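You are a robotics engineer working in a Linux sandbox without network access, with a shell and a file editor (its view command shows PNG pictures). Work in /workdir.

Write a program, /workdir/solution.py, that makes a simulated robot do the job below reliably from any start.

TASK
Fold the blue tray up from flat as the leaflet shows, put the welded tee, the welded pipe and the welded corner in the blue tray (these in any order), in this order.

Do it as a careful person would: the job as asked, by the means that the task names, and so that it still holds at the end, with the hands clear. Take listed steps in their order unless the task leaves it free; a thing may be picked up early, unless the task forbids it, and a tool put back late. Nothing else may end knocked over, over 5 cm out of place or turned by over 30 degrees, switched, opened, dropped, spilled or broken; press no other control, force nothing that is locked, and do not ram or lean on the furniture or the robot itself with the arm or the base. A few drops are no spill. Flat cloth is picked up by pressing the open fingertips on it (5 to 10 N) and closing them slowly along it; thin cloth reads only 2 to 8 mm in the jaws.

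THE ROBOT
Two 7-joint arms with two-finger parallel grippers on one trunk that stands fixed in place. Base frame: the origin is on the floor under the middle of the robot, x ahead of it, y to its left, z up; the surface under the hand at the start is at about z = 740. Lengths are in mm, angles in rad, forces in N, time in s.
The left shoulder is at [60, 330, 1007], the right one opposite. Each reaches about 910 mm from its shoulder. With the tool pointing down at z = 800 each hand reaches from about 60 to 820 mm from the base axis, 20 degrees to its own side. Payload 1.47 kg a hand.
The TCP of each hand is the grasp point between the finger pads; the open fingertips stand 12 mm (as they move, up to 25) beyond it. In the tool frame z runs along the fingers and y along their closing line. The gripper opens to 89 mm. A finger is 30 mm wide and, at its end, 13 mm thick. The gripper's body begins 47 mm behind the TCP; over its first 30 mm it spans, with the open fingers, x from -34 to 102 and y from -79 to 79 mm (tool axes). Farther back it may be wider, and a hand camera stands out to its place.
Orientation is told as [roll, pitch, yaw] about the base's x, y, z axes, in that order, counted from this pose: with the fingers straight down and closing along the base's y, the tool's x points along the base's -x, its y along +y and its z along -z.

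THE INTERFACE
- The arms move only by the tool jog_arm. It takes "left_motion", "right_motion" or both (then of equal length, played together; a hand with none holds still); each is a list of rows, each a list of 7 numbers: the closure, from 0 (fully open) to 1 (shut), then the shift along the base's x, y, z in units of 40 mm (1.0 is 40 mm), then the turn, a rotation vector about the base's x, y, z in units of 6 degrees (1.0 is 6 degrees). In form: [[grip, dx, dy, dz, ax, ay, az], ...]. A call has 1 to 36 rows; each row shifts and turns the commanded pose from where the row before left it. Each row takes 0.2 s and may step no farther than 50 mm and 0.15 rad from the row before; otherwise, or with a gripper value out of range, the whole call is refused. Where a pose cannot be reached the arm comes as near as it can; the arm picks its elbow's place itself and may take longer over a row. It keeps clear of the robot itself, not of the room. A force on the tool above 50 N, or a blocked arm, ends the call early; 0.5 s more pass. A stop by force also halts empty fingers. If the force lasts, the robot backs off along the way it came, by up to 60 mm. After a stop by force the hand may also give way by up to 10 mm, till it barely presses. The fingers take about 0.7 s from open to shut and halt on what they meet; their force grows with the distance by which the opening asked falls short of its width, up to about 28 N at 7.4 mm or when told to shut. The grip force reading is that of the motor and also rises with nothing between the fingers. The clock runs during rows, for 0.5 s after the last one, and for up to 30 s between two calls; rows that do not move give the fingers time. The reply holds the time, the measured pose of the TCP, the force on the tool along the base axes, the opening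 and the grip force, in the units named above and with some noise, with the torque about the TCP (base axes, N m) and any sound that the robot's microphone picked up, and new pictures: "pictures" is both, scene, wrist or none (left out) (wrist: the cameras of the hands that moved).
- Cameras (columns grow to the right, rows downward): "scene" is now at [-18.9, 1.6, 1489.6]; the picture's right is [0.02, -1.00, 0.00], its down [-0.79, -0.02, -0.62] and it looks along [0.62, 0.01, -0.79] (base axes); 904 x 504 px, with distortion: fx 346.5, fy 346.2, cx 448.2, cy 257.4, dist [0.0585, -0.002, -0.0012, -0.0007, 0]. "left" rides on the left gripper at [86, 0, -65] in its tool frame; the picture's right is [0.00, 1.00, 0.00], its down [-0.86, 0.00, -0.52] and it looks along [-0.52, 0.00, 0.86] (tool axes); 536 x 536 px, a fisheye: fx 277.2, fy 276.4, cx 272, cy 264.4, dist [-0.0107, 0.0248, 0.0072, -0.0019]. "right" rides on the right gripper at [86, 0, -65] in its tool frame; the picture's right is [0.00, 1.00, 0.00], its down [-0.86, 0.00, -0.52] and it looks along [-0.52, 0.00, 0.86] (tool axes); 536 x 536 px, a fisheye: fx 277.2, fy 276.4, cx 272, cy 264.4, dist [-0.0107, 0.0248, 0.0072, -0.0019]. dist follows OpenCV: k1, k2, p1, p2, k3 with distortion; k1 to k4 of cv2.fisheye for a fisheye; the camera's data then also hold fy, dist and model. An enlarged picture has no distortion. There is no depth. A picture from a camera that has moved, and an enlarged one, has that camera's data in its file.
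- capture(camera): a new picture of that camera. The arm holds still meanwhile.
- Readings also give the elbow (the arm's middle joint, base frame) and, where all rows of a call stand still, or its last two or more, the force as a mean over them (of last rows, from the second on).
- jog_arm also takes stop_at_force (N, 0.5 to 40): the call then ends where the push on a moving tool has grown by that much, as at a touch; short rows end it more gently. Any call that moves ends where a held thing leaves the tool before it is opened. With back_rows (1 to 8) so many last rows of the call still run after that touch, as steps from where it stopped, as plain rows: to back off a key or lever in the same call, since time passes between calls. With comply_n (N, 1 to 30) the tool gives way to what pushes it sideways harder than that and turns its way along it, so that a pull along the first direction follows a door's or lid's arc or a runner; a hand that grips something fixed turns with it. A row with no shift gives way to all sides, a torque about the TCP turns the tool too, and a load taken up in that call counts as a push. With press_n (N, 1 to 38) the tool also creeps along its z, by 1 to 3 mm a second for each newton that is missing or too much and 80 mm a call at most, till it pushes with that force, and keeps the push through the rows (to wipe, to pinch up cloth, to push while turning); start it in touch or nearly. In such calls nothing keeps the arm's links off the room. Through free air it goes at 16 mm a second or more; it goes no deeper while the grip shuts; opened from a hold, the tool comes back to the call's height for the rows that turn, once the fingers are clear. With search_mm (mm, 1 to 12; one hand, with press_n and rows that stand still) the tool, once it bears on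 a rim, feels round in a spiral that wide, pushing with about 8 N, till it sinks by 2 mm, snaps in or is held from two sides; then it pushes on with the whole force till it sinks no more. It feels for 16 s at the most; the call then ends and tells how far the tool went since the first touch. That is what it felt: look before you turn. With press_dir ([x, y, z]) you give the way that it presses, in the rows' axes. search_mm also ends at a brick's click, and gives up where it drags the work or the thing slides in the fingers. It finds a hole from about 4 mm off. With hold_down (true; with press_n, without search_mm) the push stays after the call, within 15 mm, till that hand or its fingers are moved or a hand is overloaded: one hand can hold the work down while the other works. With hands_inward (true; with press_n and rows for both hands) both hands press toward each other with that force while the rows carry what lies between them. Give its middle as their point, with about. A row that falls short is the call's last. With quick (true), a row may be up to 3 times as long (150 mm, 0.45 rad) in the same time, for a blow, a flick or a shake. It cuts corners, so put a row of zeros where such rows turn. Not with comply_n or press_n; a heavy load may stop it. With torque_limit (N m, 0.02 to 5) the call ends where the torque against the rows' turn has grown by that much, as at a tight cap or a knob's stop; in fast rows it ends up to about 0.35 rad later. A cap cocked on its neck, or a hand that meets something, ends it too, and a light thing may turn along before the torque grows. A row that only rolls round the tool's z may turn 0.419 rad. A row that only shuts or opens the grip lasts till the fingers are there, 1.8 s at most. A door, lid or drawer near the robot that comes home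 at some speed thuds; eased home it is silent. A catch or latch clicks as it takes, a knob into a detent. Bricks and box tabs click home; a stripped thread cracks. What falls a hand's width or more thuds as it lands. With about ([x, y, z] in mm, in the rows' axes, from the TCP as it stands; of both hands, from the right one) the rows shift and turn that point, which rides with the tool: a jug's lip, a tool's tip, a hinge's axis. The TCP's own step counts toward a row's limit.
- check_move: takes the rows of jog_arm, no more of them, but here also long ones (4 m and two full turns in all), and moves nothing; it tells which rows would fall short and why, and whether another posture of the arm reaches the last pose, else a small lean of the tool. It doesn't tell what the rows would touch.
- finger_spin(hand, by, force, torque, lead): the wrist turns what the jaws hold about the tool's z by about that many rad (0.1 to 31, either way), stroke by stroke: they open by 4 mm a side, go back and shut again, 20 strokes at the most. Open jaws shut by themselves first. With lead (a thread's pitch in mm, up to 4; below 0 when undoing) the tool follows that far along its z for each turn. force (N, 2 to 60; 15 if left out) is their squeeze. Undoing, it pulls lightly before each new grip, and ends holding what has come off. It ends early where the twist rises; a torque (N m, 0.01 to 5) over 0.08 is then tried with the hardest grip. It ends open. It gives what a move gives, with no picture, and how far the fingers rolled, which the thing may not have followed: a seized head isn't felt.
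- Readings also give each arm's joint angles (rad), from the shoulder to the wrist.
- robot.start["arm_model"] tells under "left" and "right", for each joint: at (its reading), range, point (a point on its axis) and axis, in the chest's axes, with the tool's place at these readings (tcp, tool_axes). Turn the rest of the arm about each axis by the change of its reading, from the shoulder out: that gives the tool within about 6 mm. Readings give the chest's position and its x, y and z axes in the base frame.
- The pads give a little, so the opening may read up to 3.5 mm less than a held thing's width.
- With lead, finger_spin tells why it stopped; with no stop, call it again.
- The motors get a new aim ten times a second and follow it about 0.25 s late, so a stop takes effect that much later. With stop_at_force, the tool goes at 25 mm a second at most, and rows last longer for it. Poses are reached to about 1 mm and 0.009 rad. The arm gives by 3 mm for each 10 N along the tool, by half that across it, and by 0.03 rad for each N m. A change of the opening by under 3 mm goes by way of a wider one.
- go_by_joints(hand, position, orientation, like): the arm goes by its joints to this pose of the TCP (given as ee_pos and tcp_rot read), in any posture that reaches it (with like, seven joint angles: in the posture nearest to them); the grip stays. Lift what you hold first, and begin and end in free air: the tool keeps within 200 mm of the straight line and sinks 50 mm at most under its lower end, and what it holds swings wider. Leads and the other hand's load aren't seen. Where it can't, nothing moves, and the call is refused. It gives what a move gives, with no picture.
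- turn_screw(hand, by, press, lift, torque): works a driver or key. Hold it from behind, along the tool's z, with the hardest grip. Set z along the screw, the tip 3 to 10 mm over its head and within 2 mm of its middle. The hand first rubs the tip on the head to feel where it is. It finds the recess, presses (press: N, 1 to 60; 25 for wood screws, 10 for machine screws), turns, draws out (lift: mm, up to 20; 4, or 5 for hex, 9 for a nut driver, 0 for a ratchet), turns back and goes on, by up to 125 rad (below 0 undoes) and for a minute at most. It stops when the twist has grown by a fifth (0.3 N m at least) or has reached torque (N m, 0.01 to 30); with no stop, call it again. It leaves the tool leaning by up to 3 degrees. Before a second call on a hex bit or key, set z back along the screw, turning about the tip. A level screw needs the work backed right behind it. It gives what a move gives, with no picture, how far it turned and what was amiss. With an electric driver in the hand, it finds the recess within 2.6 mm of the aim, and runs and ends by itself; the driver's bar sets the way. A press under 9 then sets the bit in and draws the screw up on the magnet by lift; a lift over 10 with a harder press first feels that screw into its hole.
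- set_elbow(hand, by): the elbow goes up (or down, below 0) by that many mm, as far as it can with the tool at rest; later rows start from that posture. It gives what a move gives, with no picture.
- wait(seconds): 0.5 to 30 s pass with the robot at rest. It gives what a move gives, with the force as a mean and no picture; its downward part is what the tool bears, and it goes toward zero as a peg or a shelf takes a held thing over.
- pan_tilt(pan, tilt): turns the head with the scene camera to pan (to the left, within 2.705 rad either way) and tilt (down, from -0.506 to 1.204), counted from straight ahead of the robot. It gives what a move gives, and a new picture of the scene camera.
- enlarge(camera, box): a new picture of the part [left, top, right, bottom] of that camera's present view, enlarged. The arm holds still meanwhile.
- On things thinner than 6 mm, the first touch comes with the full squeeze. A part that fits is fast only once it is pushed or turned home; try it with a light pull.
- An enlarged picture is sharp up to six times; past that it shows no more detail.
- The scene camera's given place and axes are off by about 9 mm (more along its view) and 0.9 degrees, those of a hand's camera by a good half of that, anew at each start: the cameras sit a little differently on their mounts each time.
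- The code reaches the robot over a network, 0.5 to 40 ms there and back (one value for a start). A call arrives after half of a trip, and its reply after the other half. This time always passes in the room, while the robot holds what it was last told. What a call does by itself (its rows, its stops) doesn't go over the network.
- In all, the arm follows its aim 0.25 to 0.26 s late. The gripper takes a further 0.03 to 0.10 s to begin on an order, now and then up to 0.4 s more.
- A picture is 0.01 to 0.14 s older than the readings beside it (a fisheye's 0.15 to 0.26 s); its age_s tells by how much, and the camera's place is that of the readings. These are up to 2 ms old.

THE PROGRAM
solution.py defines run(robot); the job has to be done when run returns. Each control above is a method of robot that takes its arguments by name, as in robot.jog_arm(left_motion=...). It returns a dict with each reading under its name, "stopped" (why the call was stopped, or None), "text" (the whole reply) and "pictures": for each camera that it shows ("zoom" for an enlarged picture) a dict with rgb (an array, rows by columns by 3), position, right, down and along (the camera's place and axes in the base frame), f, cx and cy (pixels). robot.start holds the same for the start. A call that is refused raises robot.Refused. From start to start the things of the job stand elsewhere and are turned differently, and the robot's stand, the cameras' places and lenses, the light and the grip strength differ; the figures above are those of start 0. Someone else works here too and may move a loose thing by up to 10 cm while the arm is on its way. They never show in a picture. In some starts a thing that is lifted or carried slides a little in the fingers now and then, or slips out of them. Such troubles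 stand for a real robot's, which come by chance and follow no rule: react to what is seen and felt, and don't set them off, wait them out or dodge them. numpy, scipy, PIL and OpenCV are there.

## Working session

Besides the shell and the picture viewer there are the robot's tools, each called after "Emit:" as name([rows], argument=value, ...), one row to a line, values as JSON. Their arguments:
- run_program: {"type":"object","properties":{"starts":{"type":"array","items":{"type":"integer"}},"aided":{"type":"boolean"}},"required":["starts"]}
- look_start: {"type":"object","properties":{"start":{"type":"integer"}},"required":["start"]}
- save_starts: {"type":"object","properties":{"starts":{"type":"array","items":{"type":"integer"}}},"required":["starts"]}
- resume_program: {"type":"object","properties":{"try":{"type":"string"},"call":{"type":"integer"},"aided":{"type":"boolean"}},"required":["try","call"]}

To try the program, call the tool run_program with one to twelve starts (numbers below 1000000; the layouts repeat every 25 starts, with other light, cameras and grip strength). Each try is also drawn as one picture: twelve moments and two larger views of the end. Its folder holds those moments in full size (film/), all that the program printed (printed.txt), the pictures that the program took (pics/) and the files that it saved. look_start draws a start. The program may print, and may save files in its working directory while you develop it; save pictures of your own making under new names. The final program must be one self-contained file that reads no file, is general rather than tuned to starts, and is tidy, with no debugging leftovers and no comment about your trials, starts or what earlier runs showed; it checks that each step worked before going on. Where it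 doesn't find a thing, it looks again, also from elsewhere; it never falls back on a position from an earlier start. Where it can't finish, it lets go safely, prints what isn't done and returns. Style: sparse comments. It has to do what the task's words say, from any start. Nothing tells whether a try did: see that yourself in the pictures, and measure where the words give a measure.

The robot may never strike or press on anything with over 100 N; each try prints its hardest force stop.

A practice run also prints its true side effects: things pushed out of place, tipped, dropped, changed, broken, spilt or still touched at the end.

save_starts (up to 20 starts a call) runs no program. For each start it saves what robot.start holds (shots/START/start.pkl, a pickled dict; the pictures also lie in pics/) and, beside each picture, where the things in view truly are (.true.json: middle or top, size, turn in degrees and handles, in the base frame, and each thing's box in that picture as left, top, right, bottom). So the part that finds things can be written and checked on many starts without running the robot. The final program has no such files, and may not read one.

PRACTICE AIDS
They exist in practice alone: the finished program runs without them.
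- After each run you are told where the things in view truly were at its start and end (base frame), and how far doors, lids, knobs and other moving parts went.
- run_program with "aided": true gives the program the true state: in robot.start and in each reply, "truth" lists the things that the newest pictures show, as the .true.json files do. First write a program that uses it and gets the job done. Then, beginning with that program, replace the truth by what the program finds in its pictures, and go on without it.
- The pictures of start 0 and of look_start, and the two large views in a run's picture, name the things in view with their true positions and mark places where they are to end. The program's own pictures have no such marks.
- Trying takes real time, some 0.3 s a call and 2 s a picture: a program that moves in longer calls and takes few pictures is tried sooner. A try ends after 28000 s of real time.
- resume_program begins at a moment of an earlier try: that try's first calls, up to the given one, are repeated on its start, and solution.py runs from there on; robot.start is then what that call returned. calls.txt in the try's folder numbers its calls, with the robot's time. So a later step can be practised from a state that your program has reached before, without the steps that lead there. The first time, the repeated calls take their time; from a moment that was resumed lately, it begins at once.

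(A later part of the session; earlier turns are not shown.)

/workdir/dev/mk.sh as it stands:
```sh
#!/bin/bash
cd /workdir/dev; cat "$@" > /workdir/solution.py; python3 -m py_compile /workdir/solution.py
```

```bash
cd /workdir/src; ls -la; cat mk.sh; cat a_base.py
```

```text
total 92
drwxr-xr-x 2 agent agent  4096 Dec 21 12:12 .
drwxr-xr-x 9 agent agent  4096 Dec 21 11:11 ..
-rw-r--r-- 1 agent agent  6291 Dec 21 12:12 a_base.py
-rw-r--r-- 1 agent agent  3428 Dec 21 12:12 b_tray.py
-rw-r--r-- 1 agent agent  6668 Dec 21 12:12 c_see.py
-rw-r--r-- 1 agent agent 13790 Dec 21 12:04 d_fold.py
-rwxr-xr-x 1 agent agent   105 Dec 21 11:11 mk.sh
-rw-r--r-- 1 agent agent   895 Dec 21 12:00 ortho.py
-rw-r--r-- 1 agent agent   682 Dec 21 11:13 rec.py
-rw-r--r-- 1 agent agent  1322 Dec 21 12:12 t1.py
-rw-r--r-- 1 agent agent  1011 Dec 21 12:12 t_load.py
-rw-r--r-- 1 agent agent  1284 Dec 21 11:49 x_click.py
-rw-r--r-- 1 agent agent   486 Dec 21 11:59 x_close.py
-rw-r--r-- 1 agent agent  3985 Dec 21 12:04 x_fold.py
-rw-r--r-- 1 agent agent    38 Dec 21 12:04 x_run.py
-rw-r--r-- 1 agent agent  2035 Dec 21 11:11 x_survey.py
-rw-r--r-- 1 agent agent   895 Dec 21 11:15 y_truth.py
-rw-r--r-- 1 agent agent  3965 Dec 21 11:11 z_dbg.py
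#!/bin/bash
cd /workdir/src; cat "$@" > /workdir/solution.py; python3 -m py_compile /workdir/solution.py
"""Folds the blue tray from its flat blank and puts the three welded parts in it."""
import cv2
import numpy as np
from scipy.ndimage import map_coordinates
from scipy.optimize import least_squares
from scipy.spatial.transform import Rotation

HANDS = ('left', 'right')
OTHER = {'left': 'right', 'right': 'left'}
SIDE = {'left': 1, 'right': -1}
DOWN = np.diag([-1.0, 1.0, -1.0])
UP = np.array([0.0, 0.0, 1.0])
STILL = [(None, None, None)]
OPENING = 89.0
TABLE = 740.0
POSTURE = [-1.6, 0.6, 1.6, 2.1, -0.5, 1.2, -2.4]
JOINT_GIVE = np.array([0.5, 0.74, 1.66, 2.08, 5.5, 1.77, 0.0]) * 1e-6


class Trouble(Exception):
    """A step went wrong; the hands have to be freed before anything else is tried."""


class GiveUp(Exception):
    """The job cannot be finished."""


def vec(*values):
    return np.array(values, float)


def sin(degrees):
    return np.sin(np.radians(degrees))


def cos(degrees):
    return np.cos(np.radians(degrees))


def turn(rotvec):
    return Rotation.from_rotvec(rotvec).as_matrix()


def rx(degrees):
    return turn([np.radians(degrees), 0, 0])


def ry(degrees):
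    return turn([0, np.radians(degrees), 0])


def rz(degrees):
    return turn([0, 0, np.radians(degrees)])


def wrap(degrees, period=360):
    return (degrees + period / 2) % period - period / 2


def norm(v):
    return np.linalg.norm(v, axis=-1)


def closure(width):
    return float(np.clip(1 - width / OPENING, 0, 1))


def finger_length(grip):
    """How far the fingertips stand beyond the TCP."""
    return np.interp(grip, [0, 0.125, 0.25, 0.375, 0.5, 0.75, 1], [12.4, 16.3, 19.5, 22, 23.9, 25.3, 24.5])


def tip_at(point, rot, grip, finger=0):
    """The waypoint that puts one finger's inner tip edge (0: the middle between both) at a point."""
    return point - rot @ vec(0, finger * OPENING / 2 * (1 - grip), finger_length(grip)), rot, grip


class Arms:
    """Keeps the readings and the commanded poses, and turns waypoints (place, axes, closure) into rows."""

    def __init__(self, robot):
        self.robot = robot
        self.state = dict(robot.start)
        self.aim = {h: self.pose(h) for h in HANDS}
        self.grip = {h: closure(self.width(h)) for h in HANDS}
        self.clicks = 0

    def call(self, control, **args):
        reply = getattr(self.robot, control)(**args)
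        self.state.update(reply)
        self.clicks += sum(line.count('click') for line in reply['text'].split('\n') if line.startswith('heard'))
        return reply

    def pose(self, hand):
        rot = Rotation.from_euler('xyz', self.state[hand + '_tcp_rot']).as_matrix() @ DOWN
        return vec(*self.state[hand + '_ee_pos']), rot

    def force(self, hand):
        return vec(*self.state[hand + '_contact_force'])

    def width(self, hand):
        return self.state[hand + '_gripper_width']

    def joints(self, hand):
        """Point and axis of every joint, from the shoulder out, and the fingertip, in the chest's axes."""
        model = self.state['arm_model'][hand]
        rot, shift, joints = np.eye(3), np.zeros(3), []
        for point, axis, at, now in zip(model['point'], model['axis'], model['at'], self.state[hand + '_joint angles']):
            point, axis = rot @ point + shift, rot @ axis
            joints.append((point, axis))
            step = turn(axis * (now - at))
            rot, shift = step @ rot, step @ (shift - point) + point
        along = rot @ model['tool_axes'][2]
        return joints, rot @ model['tcp'] + shift + 24 * along, along

    def give(self, hand, force):
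        """How far the fingertip yields to a force on it."""
        joints, tip, along = self.joints(hand)
        jacobian = np.array([np.cross(axis, tip - point) for point, axis in joints]).T
        return (jacobian * JOINT_GIVE @ jacobian.T + 0.16 * np.outer(along, along) + 0.04 * np.eye(3)) @ force

    def rows(self, hand, way, step, swing):
        (place, rot), grip = self.aim[hand], self.grip[hand]
        rows = []
        for to_place, to_rot, to_grip in way:
            to_place = place if to_place is None else to_place
            to_rot = rot if to_rot is None else to_rot
            grip = grip if to_grip is None else to_grip
            shift, angle = to_place - place, Rotation.from_matrix(to_rot @ rot.T).as_rotvec()
            count = int(max(1, np.ceil(max(norm(shift) / step, norm(angle) / swing))))
            rows += [[float(v) for v in (grip, *shift / count / 40, *np.degrees(angle) / count / 6)]] * count
            place, rot = to_place, to_rot
        return rows, (place, rot), grip

    def both(self, ways, step=40, swing=0.14, carrying=False):
        """Plays the hands' waypoints together. False if a carried thing left the fingers."""
        plans = {h: self.rows(h, way, step, swing) for h, way in ways.items()}
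        count = max(len(rows) for rows, _, _ in plans.values())
        for hand, (rows, self.aim[hand], self.grip[hand]) in plans.items():
            rows += [[self.grip[hand], 0, 0, 0, 0, 0, 0]] * (count - len(rows))
        for first in range(0, count, 36):
            reply = self.call('jog_arm', **{h + '_motion': plan[0][first:first + 36] for h, plan in plans.items()})
            stopped = reply['stopped'] or ('out of reach' if 'out of reach' in reply['text'] else None)
            if not stopped:
                continue
            self.aim.update({h: self.pose(h) for h in plans})
            if 'left the tool' not in stopped:
                raise Trouble(stopped)
            if carrying:
                return False
            return self.both({h: [(*plan[1], plan[2])] for h, plan in plans.items()}, step, swing)
        return True

    def move(self, hand, *way, **how):
        return self.both({hand: way}, **how)

    def settle(self, *hands):
        """In free air: takes the poses that the hands really have as the commanded ones."""
        self.both({h: STILL * 2 for h in hands})
        self.aim.update({h: self.pose(h) for h in hands})

    def unwind(self, hand, place, rot):
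        """Goes to a pose in free air by the joints, into the arm's usual posture."""
        angles = Rotation.from_matrix(rot @ DOWN).as_euler('xyz')
        self.call('go_by_joints', hand=hand, position=place.tolist(), orientation=angles.tolist(), like=POSTURE)
        self.settle(hand)
```

```bash
cd /workdir/src; cat b_tray.py; cat c_see.py
```

```text
# The blank, in its own axes: x across the tray, y along it. Sides (x) and ends (y) are told by their sign.
HALF_WIDTH, HALF_LENGTH, CARD = 66.5, 108.0, 3.0
WALL, OUTER, STRIP, INNER = 63.0, 63.5, 7.0, 60.5
EAR_HINGE = 105.0
WALL_EDGE = HALF_WIDTH + WALL
FLAP_EDGE = HALF_LENGTH + OUTER + STRIP + INNER
SIGNS = (1, -1)
CREASES = ([('wall', s) for s in SIGNS] + [('ear', s, e) for s in SIGNS for e in SIGNS]
           + [(name, e) for name in ('outer', 'strip', 'inner') for e in SIGNS])


class Tray:
    """Where the tray lies and how far each crease is bent, in degrees."""

    def __init__(self, x, y, yaw, bend=None):
        self.centre, self.yaw, self.rot = vec(x, y, TABLE), yaw, rz(yaw)
        self.bend = dict(bend or dict.fromkeys(CREASES, 0.0))

    def at(self, x, y, z):
        return self.centre + self.rot @ vec(x, y, z)

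    def flap(self, end):
        """The slope of the inner wall: 0 when flat, 270 when it hangs down inside."""
        return sum(self.bend[name, end] for name in ('outer', 'strip', 'inner'))

    def changed(self, shift=(0, 0, 0), bend=None):
        return Tray(*(vec(*self.centre[:2], self.yaw) + shift), {**self.bend, **(bend or {})})

    def panels(self):
        """Each panel's origin and its axes: along its crease, away from it, and out of its inner face."""
        x, y, z = self.rot.T

        def hinged(origin, along, out, normal, angle):
            c, s = cos(angle), sin(angle)
            return origin, np.array([along, out * c + normal * s, normal * c - out * s])

        middle = self.centre + z * CARD / 2
        frames = {('floor',): (middle, self.rot.T)}
        for s in SIGNS:
            origin, axes = frames['wall', s] = hinged(middle + s * HALF_WIDTH * x, y, s * x, z, self.bend['wall', s])
            for e in SIGNS:
                frames['ear', s, e] = hinged(origin + e * EAR_HINGE * y, axes[1], e * y, axes[2], self.bend['ear', s, e])
            origin, axes = middle, np.array([x, s * y, z])
            for name, length in (('outer', HALF_LENGTH), ('strip', OUTER), ('inner', STRIP)):
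                origin, axes = frames[name, s] = hinged(origin + length * axes[1], *axes, self.bend[name, s])
        return frames


def rim(corners, spacing=6):
    """Points along a polygon's sides, each with the way that its side runs."""
    corners = np.array(corners, float)
    points = []
    for start, stop in zip(corners, np.roll(corners, -1, axis=0)):
        count = int(norm(stop - start) / spacing)
        points += [[*(start + (stop - start) * (i + 0.5) / count), *(stop - start) / norm(stop - start)]
                   for i in range(count)]
    return np.array(points)


def rectangle(x0, y0, x1, y1):
    return [(x0, y0), (x1, y0), (x1, y1), (x0, y1)]


OUTLINES = {'floor': rectangle(-HALF_WIDTH, -HALF_LENGTH, HALF_WIDTH, HALF_LENGTH),
            'wall': rectangle(-106.3, -1.5, 106.3, WALL),
            'ear': [(3.2, -1.5), (60.9, -1.5), (58.3, 37.5), (45, 62.2), (7.1, 62.2), (3.2, 58.1)],
            'outer': rectangle(-67.7, -1.5, 67.7, OUTER + 1.3),
            'strip': rectangle(-63.3, -1.5, 63.3, STRIP + 1.5),
            'inner': [(-63.3, 0), (63.3, 0), (60, INNER), (-60, INNER)]}
RIMS = {name: rim(corners) for name, corners in OUTLINES.items()}
RIMS['floor'] = np.vstack([rim(rectangle(35.5 * s - 14, 101.5 * e - 2.4, 35.5 * s + 14, 101.5 * e + 2.4)[::-1])
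                           for s in SIGNS for e in SIGNS])


class View:
    """An undistorted picture. The mount's error, a turn and a shift in the mount's axes, corrects its place."""

    def __init__(self, camera, picture, mount, error):
        self.camera, self.picture, self.mount = camera, picture, mount
        self.rgb = cv2.GaussianBlur(picture['rgb'].astype(np.float32), (0, 0), 0.8)
        self.total = self.rgb.sum(axis=2) + 30
        self.blue = (self.rgb[..., 2] - self.rgb[..., 0]) / self.total
        self.correct(error)

    def correct(self, error):
        axes = np.array([self.picture[key] for key in ('right', 'down', 'along')])
        self.axes = axes @ (self.mount @ turn(np.radians(error[:3])) @ self.mount.T).T
        self.place = self.picture['position'] + self.mount @ error[3:]

    def project(self, points):
        local = (points - self.place) @ self.axes.T
        return local[..., :2] / np.maximum(local[..., 2:], 1) * self.picture['f'] + (self.picture['cx'], self.picture['cy'])

    def pixel_size(self, point):
        return (point - self.place) @ self.axes[2] / self.picture['f']

    @staticmethod
    def read(image, pixels):
        """The image at these pixels, NaN outside it."""
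        values = map_coordinates(image, [pixels[..., 1].ravel(), pixels[..., 0].ravel()], order=1, cval=np.nan)
        return values.reshape(pixels.shape[:-1])


def rim_points(view, frames, names):
    """The rims of the faces that the panels turn to a camera: points, and the ways that their sides run and face."""
    points, runs, outs = [], [], []
    for name in names:
        (origin, axes), samples = frames[name], RIMS[name[0]]
        face = np.sign((view.place - origin) @ axes[2]) * CARD / 2
        points.append(origin + samples[:, :2] @ axes[:2] + face * axes[2])
        runs.append(samples[:, 2:] @ axes[:2])
        outs.append(samples[:, 2:] @ [-axes[1], axes[0]])
    return np.vstack(points), np.vstack(runs), np.vstack(outs)


def visible_rims(view, frames, names):
    """The rim points' pixels, their outward normals in the picture, and which of them no other panel hides."""
    points, runs, outs = rim_points(view, frames, names)
    pixels = view.project(points)
    normals = (view.project(points + runs) - pixels)[:, ::-1] * (1, -1)
    normals /= norm(normals)[:, None] + 1e-9
    across = np.sum(normals * (view.project(points + outs) - pixels), axis=1) * view.pixel_size(points)
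    seen = np.abs(across) > 0.15
    for name, (origin, axes) in frames.items():
        eye, local = axes @ (view.place - origin), (points - origin) @ axes.T
        share = local[:, 2] / (local[:, 2] - eye[2] + 1e-9)
        hit = local[:, :2] + share[:, None] * (eye[:2] - local[:, :2])
        outline = np.array(OUTLINES[name[0]])
        seen &= ~((share > 0) & (share < 1) & np.all((hit > outline.min(0)) & (hit < outline.max(0)), axis=1))
    return pixels, normals * np.sign(across)[:, None], seen


def edge_evidence(tray, views, names, reach):
    """How many rim points have blue card inside and none outside, looking so many mm to either side."""
    frames, evidence = tray.panels(), 0
    for view in views:
        pixels, normals, seen = visible_rims(view, frames, names or frames)
        steps = vec(-1, -0.5, -0.2, 0.2, 0.5, 1) * reach / view.pixel_size(tray.centre)
        blue = view.read(np.clip(view.blue, 0, 0.2), pixels[seen, None] + steps[:, None] * normals[seen, None]) / 0.2
        inside = blue[:, :3].mean(axis=1)
        evidence += np.nansum(np.maximum(inside - blue[:, 3:].min(axis=1), 0) * inside - 0.5 * (1 - inside))
    return evidence


def match_edges(tray, view, reach):
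    """For the visible rim points, where the blue ends within so many mm: indices, pixels and normals."""
    frames = tray.panels()
    pixels, normals, seen = visible_rims(view, frames, frames)
    span = int(reach / view.pixel_size(tray.centre)) + 3
    steps = np.arange(-span, span + 1.0)
    blue = np.clip(view.read(view.blue, pixels[:, None] + steps[:, None] * normals[:, None]), -0.05, 0.3)
    drop = np.nan_to_num(blue[:, :-2] - blue[:, 2:])
    best = np.argmax(drop[:, 1:-1] * (1 - 0.5 * np.abs(steps[2:-2]) / span), axis=1) + 1
    before, peak, after = (drop[np.arange(len(drop)), best + i] for i in (-1, 0, 1))
    offset = steps[best + 1] + np.clip(0.5 * (before - after) / np.minimum(before - 2 * peak + after, -1e-6), -1, 1)
    found = np.flatnonzero(seen & (peak > 0.05))
    return found, (pixels + offset[:, None] * normals)[found], normals[found]


def fit_tray(tray, views, errors=None, reaches=(6, 3, 1.5)):
    """Draws the model's rims onto the pictures' edges. Given the mounts' errors, it corrects those too."""
    cameras = list(errors or ())

    def apply(values):
        for view in views if errors else ():
            view.correct(values[3 + len(CREASES):].reshape(-1, 6)[cameras.index(view.camera)])
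        return tray.changed(values[:3], dict(zip(CREASES, values[3:])))

    def misfit(values):
        frames = apply(values).panels()
        gaps = [np.sum((view.project(rim_points(view, frames, frames)[0][found]) - pixels) * normals, axis=1)
                * view.pixel_size(tray.centre) / (0.25 * reach) for view, (found, pixels, normals) in zip(views, matches)]
        return np.r_[np.arcsinh(np.hstack(gaps)), (values - prior) / spread]

    prior = np.r_[0, 0, 0, [tray.bend[c] for c in CREASES], np.zeros(6 * len(cameras))]
    spread = np.r_[50, 50, 20, [3 if c[0] == 'strip' else 8 for c in CREASES], [0.6, 0.6, 0.6, 5, 5, 5] * len(cameras)]
    values = np.r_[prior[:3 + len(CREASES)], np.ravel([errors[c] for c in cameras])]
    for reach in reaches:
        matches = [match_edges(apply(values), view, reach) for view in views]
        values = least_squares(misfit, values, x_scale=spread, max_nfev=6).x
    for camera, error in zip(cameras, values[3 + len(CREASES):].reshape(-1, 6)):
        errors[camera] = error
    return apply(values)


def scan_creases(tray, views):
    """Tries each panel at all its angles, from the floor outward, and keeps the best."""
    def best(options, names):
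        return max((tray.changed(bend=bend) for bend in options), key=lambda t: edge_evidence(t, views, names, 3))

    for s in SIGNS:
        tray = best([{('wall', s): a} for a in range(0, 112, 3)], [('wall', s)])
    for e in SIGNS:
        tray = best([{('outer', e): a} for a in range(0, 100, 3)], [('outer', e)])
        tray = best([{('strip', e): max(0, a - 30) * 0.55, ('inner', e): a - max(0, a - 30) * 0.55}
                     for a in range(0, 183, 3)], [('inner', e)])
        for s in SIGNS:
            tray = best([{('ear', s, e): a} for a in range(0, 126, 3)], [('ear', s, e)])
    return tray
```

```bash
cd /workdir/src; cat d_fold.py
```

```text
class Pair:
    """Both hands, shut, facing each other across the blank. The left one stands toward the heading."""

    def __init__(self, arms, centre, heading, mirrored):
        self.arms, self.mirrored = arms, mirrored
        self.floor = dict.fromkeys(HANDS, 0.0)
        self.bias = {h: np.zeros(2) for h in HANDS}
        self.put(centre, heading)

    def put(self, centre, heading):
        self.centre = centre
        self.out = {h: rz(heading) @ vec(SIDE[h], 0, 0) for h in HANDS}
        self.axes = {'left': rz(heading) @ DOWN, 'right': rz(heading - 180 * self.mirrored) @ DOWN}

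    def corner(self, hand):
        return vec(-15 * np.sign(self.axes[hand][:, 0] @ self.out[hand]), 0, 24.5)

    def pose(self, hand, x, z, push=0, lift=0, lean=1, roll=0):
        """The fingertips' inner edge x out from the centre and z up, bearing the forces push and lift."""
        out = self.out[hand]
        rot = turn(-out * np.radians(roll)) @ turn(np.cross(UP, out) * np.radians(lean)) @ self.axes[hand]
        place = self.centre + out * x + UP * (z + self.floor[hand]) - rot @ self.corner(hand)
        return place - self.arms.give(hand, out * push + UP * lift), rot, 1

    def move(self, *way, **how):
        self.arms.both({h: [self.pose(h, *w) for w in way] for h in HANDS}, **how)

    def where(self, hand):
        place, rot = self.arms.pose(hand)
        offset = place + rot @ self.corner(hand) - self.centre
        return offset @ self.out[hand], offset[2] - self.floor[hand]

    def squeeze(self):
        return np.mean([self.arms.force(h) @ self.out[h] for h in HANDS])

    def land(self, x):
        """Sets the fingertips on the table; one beyond its edge stays a little below it."""
        for hand in HANDS:
            self.arms.move(hand, self.pose(hand, x, 130))
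        self.move((x, 25))
        self.arms.settle(*HANDS)
        self.move((x, 8), step=20)
        depth = dict.fromkeys(HANDS, -0.5)
        for _ in range(3):
            self.arms.both({h: [self.pose(h, x, depth[h], lift=3)] * 4 for h in HANDS}, step=5)
            free = [h for h in HANDS if self.arms.force(h)[2] < 2]
            if not free:
                break
            for hand in free:
                depth[hand] -= 2
        for hand in HANDS:
            self.floor[hand] += 0 if hand in free else self.where(hand)[1]

    def track(self, x, z, push, lift=0):
        """Moves both hands, then corrects their aims toward the squeeze and the height that were asked."""
        self.arms.both({h: [self.pose(h, x + self.bias[h][0], z + self.bias[h][1], push, lift)] * 3 for h in HANDS},
                       step=4)
        off_middle = (self.where('left')[0] - self.where('right')[0]) / 2
        for hand in HANDS:
            self.bias[hand][0] += np.clip(0.42 * (self.squeeze() - push) - 0.7 * off_middle * SIDE[hand], -3, 3)
            if z > 0:
                self.bias[hand][1] += np.clip(0.7 * (z - self.where(hand)[1]), -2, 2)


def carry(arms, tray, stations):
    """Slides the flat blank through (x, y, yaw) stations, squeezed between two opposite edges."""
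    across = abs(tray.yaw) > 35
    edge, push = (WALL_EDGE, 15) if across else (FLAP_EDGE, 9)
    heading = (tray.yaw + (0 if across else 90)) % 180
    offset = vec(0, 40 * across, 0)
    pair = Pair(arms, tray.centre + rz(heading) @ offset, heading, True)
    pair.land(edge + 14)
    pair.move((edge + 2, 0, 0, 1.5), step=4)
    for _ in range(3):
        pair.track(edge, 0, push, 2)
    for x, y, yaw in stations:
        if pair.squeeze() < push / 4:
            break
        now = heading + yaw - tray.yaw
        pair.put(vec(x, y, TABLE) + rz(now) @ offset, now)
        arms.both({h: [pair.pose(h, edge + pair.bias[h][0], 0, push, 2)] for h in HANDS}, step=6, swing=0.04)
        pair.track(edge, 0, push, 2)
    pair.move((edge + 10, 2), step=5)
    pair.move((edge + 10, 130))


def prise(pair, hinge, first_push, stages):
    """Squeezes two opposite edges and lifts them by friction till their creases yield."""
    edge = hinge + WALL
    pair.land(edge + 12)
    pair.move((edge + 2, 0, 0, 1.5), step=4)
    pair.track(edge, 0, first_push, 1.5)
    pair.track(edge, 7, first_push)
    for angle, push, lift in stages:
        pair.track(hinge + WALL * cos(angle), WALL * sin(angle) - angle / 15, push, lift)
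    x, z = hinge + WALL * cos(angle), WALL * sin(angle)
    pair.move((x - 1, z - 4), (edge + 8, z - 6), (edge + 14, z), step=6)
    pair.move((edge + 14, 130))


def prise_walls(arms, tray, attempt):
    more = 4 * attempt
    prise(Pair(arms, tray.centre, tray.yaw, False), HALF_WIDTH, 12,
          ((7, 25 + more, 0), (14, 25 + more, 1), (22, 23 + more, 4), (31, 18 + more, 5)))


def prise_flaps(arms, tray, attempt):
    more = 2 * attempt
    prise(Pair(arms, tray.centre, tray.yaw + 90, True), FLAP_EDGE - WALL, 9,
          ((7, 14 + more, 0), (14, 14 + more, 1), (24, 13 + more, 2), (35, 13 + more, 5), (47, 12 + more, 8)))


def raise_wall(arms, tray, hand):
    """Pushes a prised long wall far over, against its springing back; the other hand is a fence behind the tray."""
    pair = Pair(arms, tray.centre, tray.yaw, False)
    fence, opposite = OTHER[hand], tray.bend['wall', -SIDE[hand]]

    def at_edge(angle, push, drop):
        x = HALF_WIDTH + WALL * cos(angle) + 1.5 * sin(angle) - 0.65 * push
        return pair.pose(hand, x, WALL * sin(angle) - drop, push, 2, 1, np.clip((angle - 22) / 3, 0, 12))

    def on_face(angle, radius, push, lean, lift=0):
        return pair.pose(hand, 68 + radius * cos(angle) - 0.65 * push, 1.5 + radius * sin(angle), push, lift, lean, 12)

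    if opposite > 70:
        x, z, lean, roll = HALF_WIDTH + 2.5, 2, 90 - min(opposite, 82), 12
    else:
        x, z, lean, roll = HALF_WIDTH + WALL * cos(opposite), max(1, WALL * sin(opposite) - 12), 1, 0
    arms.move(fence, pair.pose(fence, x + 20, 130, 0, 0, lean, roll))
    arms.move(hand, pair.pose(hand, WALL_EDGE + 12, 130))
    arms.both({fence: [pair.pose(fence, x + 20, 20, 0, 0, lean, roll)], hand: [pair.pose(hand, WALL_EDGE + 12, 20)]})
    arms.settle(*HANDS)
    arms.both({fence: [pair.pose(fence, x + 12, z, 0, 0, lean, roll), pair.pose(fence, x, z, 0, 0, lean, roll)],
               hand: [pair.pose(hand, WALL_EDGE + 10, 2), at_edge(11, 0, 10)]}, step=6)
    arms.move(hand, *[at_edge(*stage) for stage in ((14, 9, 11), (22, 13, 12), (32, 11, 13), (44, 8, 14), (56, 6, 15),
                                                   (68, 5, 16), (80, 4, 16), (90, 4, 16))], step=4)
    arms.move(hand, *[on_face(a, 47, 4 * sin(a), 0.3 * (a - 90), -5 * cos(a)) for a in np.linspace(97, 140, 6)],
              *STILL * 2, step=4, swing=0.06)
    arms.call('wait', seconds=30)
    arms.move(hand, *[on_face(a, 50, 0, 10) for a in (120, 105, 90)], pair.pose(hand, 100, 45, 0, 0, 10, 12), step=8)
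    arms.move(fence, pair.pose(fence, x + 25, z + 8, 0, 0, lean, roll), step=10)
    arms.both({h: [(arms.aim[h][0] + UP * 130, None, None)] for h in HANDS})


def press_down(arms, hand, waypoint, force):
    """Comes down onto a waypoint and leans on it."""
    place, rot, grip = waypoint
    arms.move(hand, (place + UP * 130, rot, grip), (place + UP * 12, None, None))
    arms.settle(hand)
    arms.move(hand, (place, rot, grip), (place - arms.give(hand, UP * force), None, None), *STILL * 3, step=4)
    if arms.force(hand)[2] < force / 4:
        raise Trouble('nothing under the fingers')


def lift_off(arms, hand):
    arms.move(hand, (arms.pose(hand)[0] + UP * 3, None, None), step=4)
    arms.move(hand, (arms.aim[hand][0] + UP * 130, None, None))


def fold_ears(arms, tray, hand, sides):
    """Sweeps the ears of one end far inward while the other hand holds the floor."""
    end, rot = SIDE[hand], tray.rot @ rx(-12 * SIDE[hand]) @ DOWN

    def behind(side, angle, z=22, gap=0):
        reach = 15 * abs(cos(angle)) + 8 * abs(sin(angle)) + 1.5 + gap
        x, y = HALF_WIDTH - 45 * sin(angle) + reach * cos(angle), EAR_HINGE + 45 * cos(angle) + reach * sin(angle)
        return tip_at(tray.at(side * x, end * y, z), rot, 1)

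    arms.move(hand, tip_at(tray.at(0, end * 170, 130), rot, 1))
    press_down(arms, OTHER[hand], tip_at(tray.at(0, -end * 90, CARD), tray.rot @ DOWN, 0.2), 16)
    arms.settle(hand)
    for side in sides:
        arms.move(hand, behind(side, 0, 100, 24), behind(side, 0, 22, 24))
        arms.move(hand, *[behind(side, a) for a in (*range(0, 91, 15), *np.linspace(102, 157, 6))], step=8)
        arms.call('wait', seconds=10)
        arms.move(hand, *[behind(side, a) for a in (140, 120, 100, 80, 60)], behind(side, 55, 22, 5), step=10)
        arms.move(hand, behind(side, 55, 100, 5))
    lift_off(arms, OTHER[hand])


def pin_floor(arms, tray, hand):
    end = SIDE[hand]
    rot = tray.rot @ rx(-24 * end) @ DOWN
    press_down(arms, hand, (tray.at(0, 30 * end, CARD) - rot @ vec(0, 8 * end, 24.5), rot, 1), 20)


def tuck_walls(arms, tray, hand, sides):
    """Pushes long walls that sag outward a little past upright."""
    end = SIDE[hand]
    rot = tray.rot @ rx(-10 * end) @ DOWN

    def beside(side, angle, z=48):
        return tip_at(tray.at(side * (83 + 60 * cos(angle)), 70 * end, z), rot, 1)

    pin_floor(arms, tray, OTHER[hand])
    for side in sides:
        arms.move(hand, beside(side, 50, 110), beside(side, 50))
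        arms.move(hand, beside(side, 93), *STILL, step=6)
        arms.move(hand, beside(side, 75), step=2)
        arms.move(hand, beside(side, 60), beside(side, 60, 110))
    lift_off(arms, OTHER[hand])


def brace_ears(arms, tray, hand):
    """Bears down on both ears of one end, which holds the tray still and its long walls upright."""
    end = SIDE[hand]
    rot = tray.rot @ rx(-8 * end) @ rz(90 * end) @ DOWN

    def astride(z, share, force=0):
        width = OPENING - share * max(0, sag[1] + sag[-1])
        place, _, grip = tip_at(tray.at((1 - share) * (sag[1] - sag[-1]) / 2, 106 * end, z), rot, closure(width))
        return place - arms.give(hand, UP * force), rot, grip

    sag = {s: WALL * sin(88 - tray.bend['wall', s]) for s in SIGNS}
    arms.move(hand, astride(140, 0), astride(80, 0))
    arms.settle(hand)
    arms.move(hand, astride(66, 0, 6), *STILL * 3, step=4)
    arms.move(hand, astride(65, 0.5, 11), *STILL * 2, astride(64, 1, 16), *STILL * 3, step=4)
    if arms.force(hand)[2] < 4:
        raise Trouble('no ears under the fingers')


def hold_end(arms, tray, hand):
    """Takes a finished end wall between the fingers and bears down on it."""
    end = SIDE[hand]
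    place, rot = tray.at(0, 104.7 * end, 50), tray.rot @ DOWN
    arms.move(hand, (place + UP * 100, rot, closure(36)), (place + UP * 45, None, None))
    arms.settle(hand)
    arms.move(hand, (place, rot, None), (None, None, 1), *STILL * 4, step=15)
    if not 5 < arms.width(hand) < 14:
        raise Trouble('no end wall between the fingers')
    arms.move(hand, (place - arms.give(hand, UP * 10), None, None), *STILL, step=4)


def let_go(arms, hand, width):
    arms.move(hand, (None, None, closure(width)), *STILL * 3)
    lift_off(arms, hand)


def roll_end(arms, tray, hand):
    """One finger stands the outer wall up, the other rolls the inner wall over the ears and down till it clicks."""
    end = SIDE[hand]

    def pose(u, z, width, lean, twist=35, push=0, lift=0):
        rot = tray.rot @ rx(-end * lean) @ ry(-twist) @ DOWN
        place, _, grip = tip_at(tray.at(-2, end * (HALF_LENGTH + u), z), rot, closure(width), -end)
        return place - rot @ vec(15, 0, 0) - arms.give(hand, tray.rot @ vec(0, end * push, lift)), rot, grip

    def ray(angle):
        return vec(cos(angle), sin(angle))

    def on_inner(outer, inner, along):
        strip = outer + 0.29 * (inner - outer)
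        return vec(0, 1.5) + OUTER * ray(outer) + STRIP * ray(strip) + along * ray(inner) + 1.5 * ray(inner - 90)

    def shove(outer, inner, lean, width, twist=0, push=2):
        u, z = on_inner(outer, inner, INNER) - 13 * ray(max(inner, 90 - lean)) + 10 * ray(-lean)
        return pose(u, max(z, 1 + (width + 8) * sin(lean)), width, lean, twist, push)

    def span(inner, along, lean, lift, slack=0):
        u, z = on_inner(89, inner, along)
        return pose(u, z, (2.5 - u) / cos(lean) + slack, lean, lift=lift)

    def pinch(z, width):
        return pose(-3.3 - width / 2, z, width, 0)

    arms.move(hand, pose(155, 140, 10, 0, 0), pose(155, 20, 10, 0, 0))
    arms.settle(hand)
    arms.move(hand, pose(153, 1, 10, 0, 0), shove(0, 12, 0, 10), shove(0, 20, 0, 10, 0, 5), shove(0, 30, 0, 10, 0, 5),
              shove(0, 42, 0, 10, 0, 4), shove(0, 55, 5, 10), shove(0, 66, 15, 10), shove(2, 70, 32, 10), step=6, swing=0.08)
    arms.move(hand, shove(10, 78, 32, 25, 6), shove(20, 90, 30, 45, 12), shove(35, 106, 28, 62, 20),
              shove(50, 122, 28, 62, 28), shove(65, 139, 28, 62, 35), shove(78, 152, 30, 62, 35, 1),
              span(165, 38, 30, 1, 10), *STILL * 2, step=6, swing=0.08)
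    for stage in ((180, 36, 30, 2, 2), (192, 33, 27, 3), (205, 30, 22, 3), (220, 26, 15, 2), (235, 22, 8, 1),
                  (250, 19, 3, 0), (260, 17, 0, 0)):
        arms.move(hand, span(*stage), *STILL * 2, step=3, swing=0.04)
        if norm(arms.force(hand)) > 25:
            break
    else:
        arms.move(hand, pinch(52, 7), *STILL * 3, step=2)
        clicks = arms.clicks
        for z in (44, 34, 24, 18, *np.arange(15, -18, -2.5)):
            arms.move(hand, pinch(z, 7), *STILL * 2, step=2)
            if arms.force(hand)[2] > (28 if arms.clicks >= clicks + 2 else 39):
                break
    arms.move(hand, (None, None, min(0.8, arms.grip[hand])), *STILL * 3)
    arms.move(hand, (arms.aim[hand][0] + UP * 20, None, None), (None, None, 0.5), *STILL * 3, step=10)
    arms.move(hand, (arms.aim[hand][0] + UP * 120, None, None))
```

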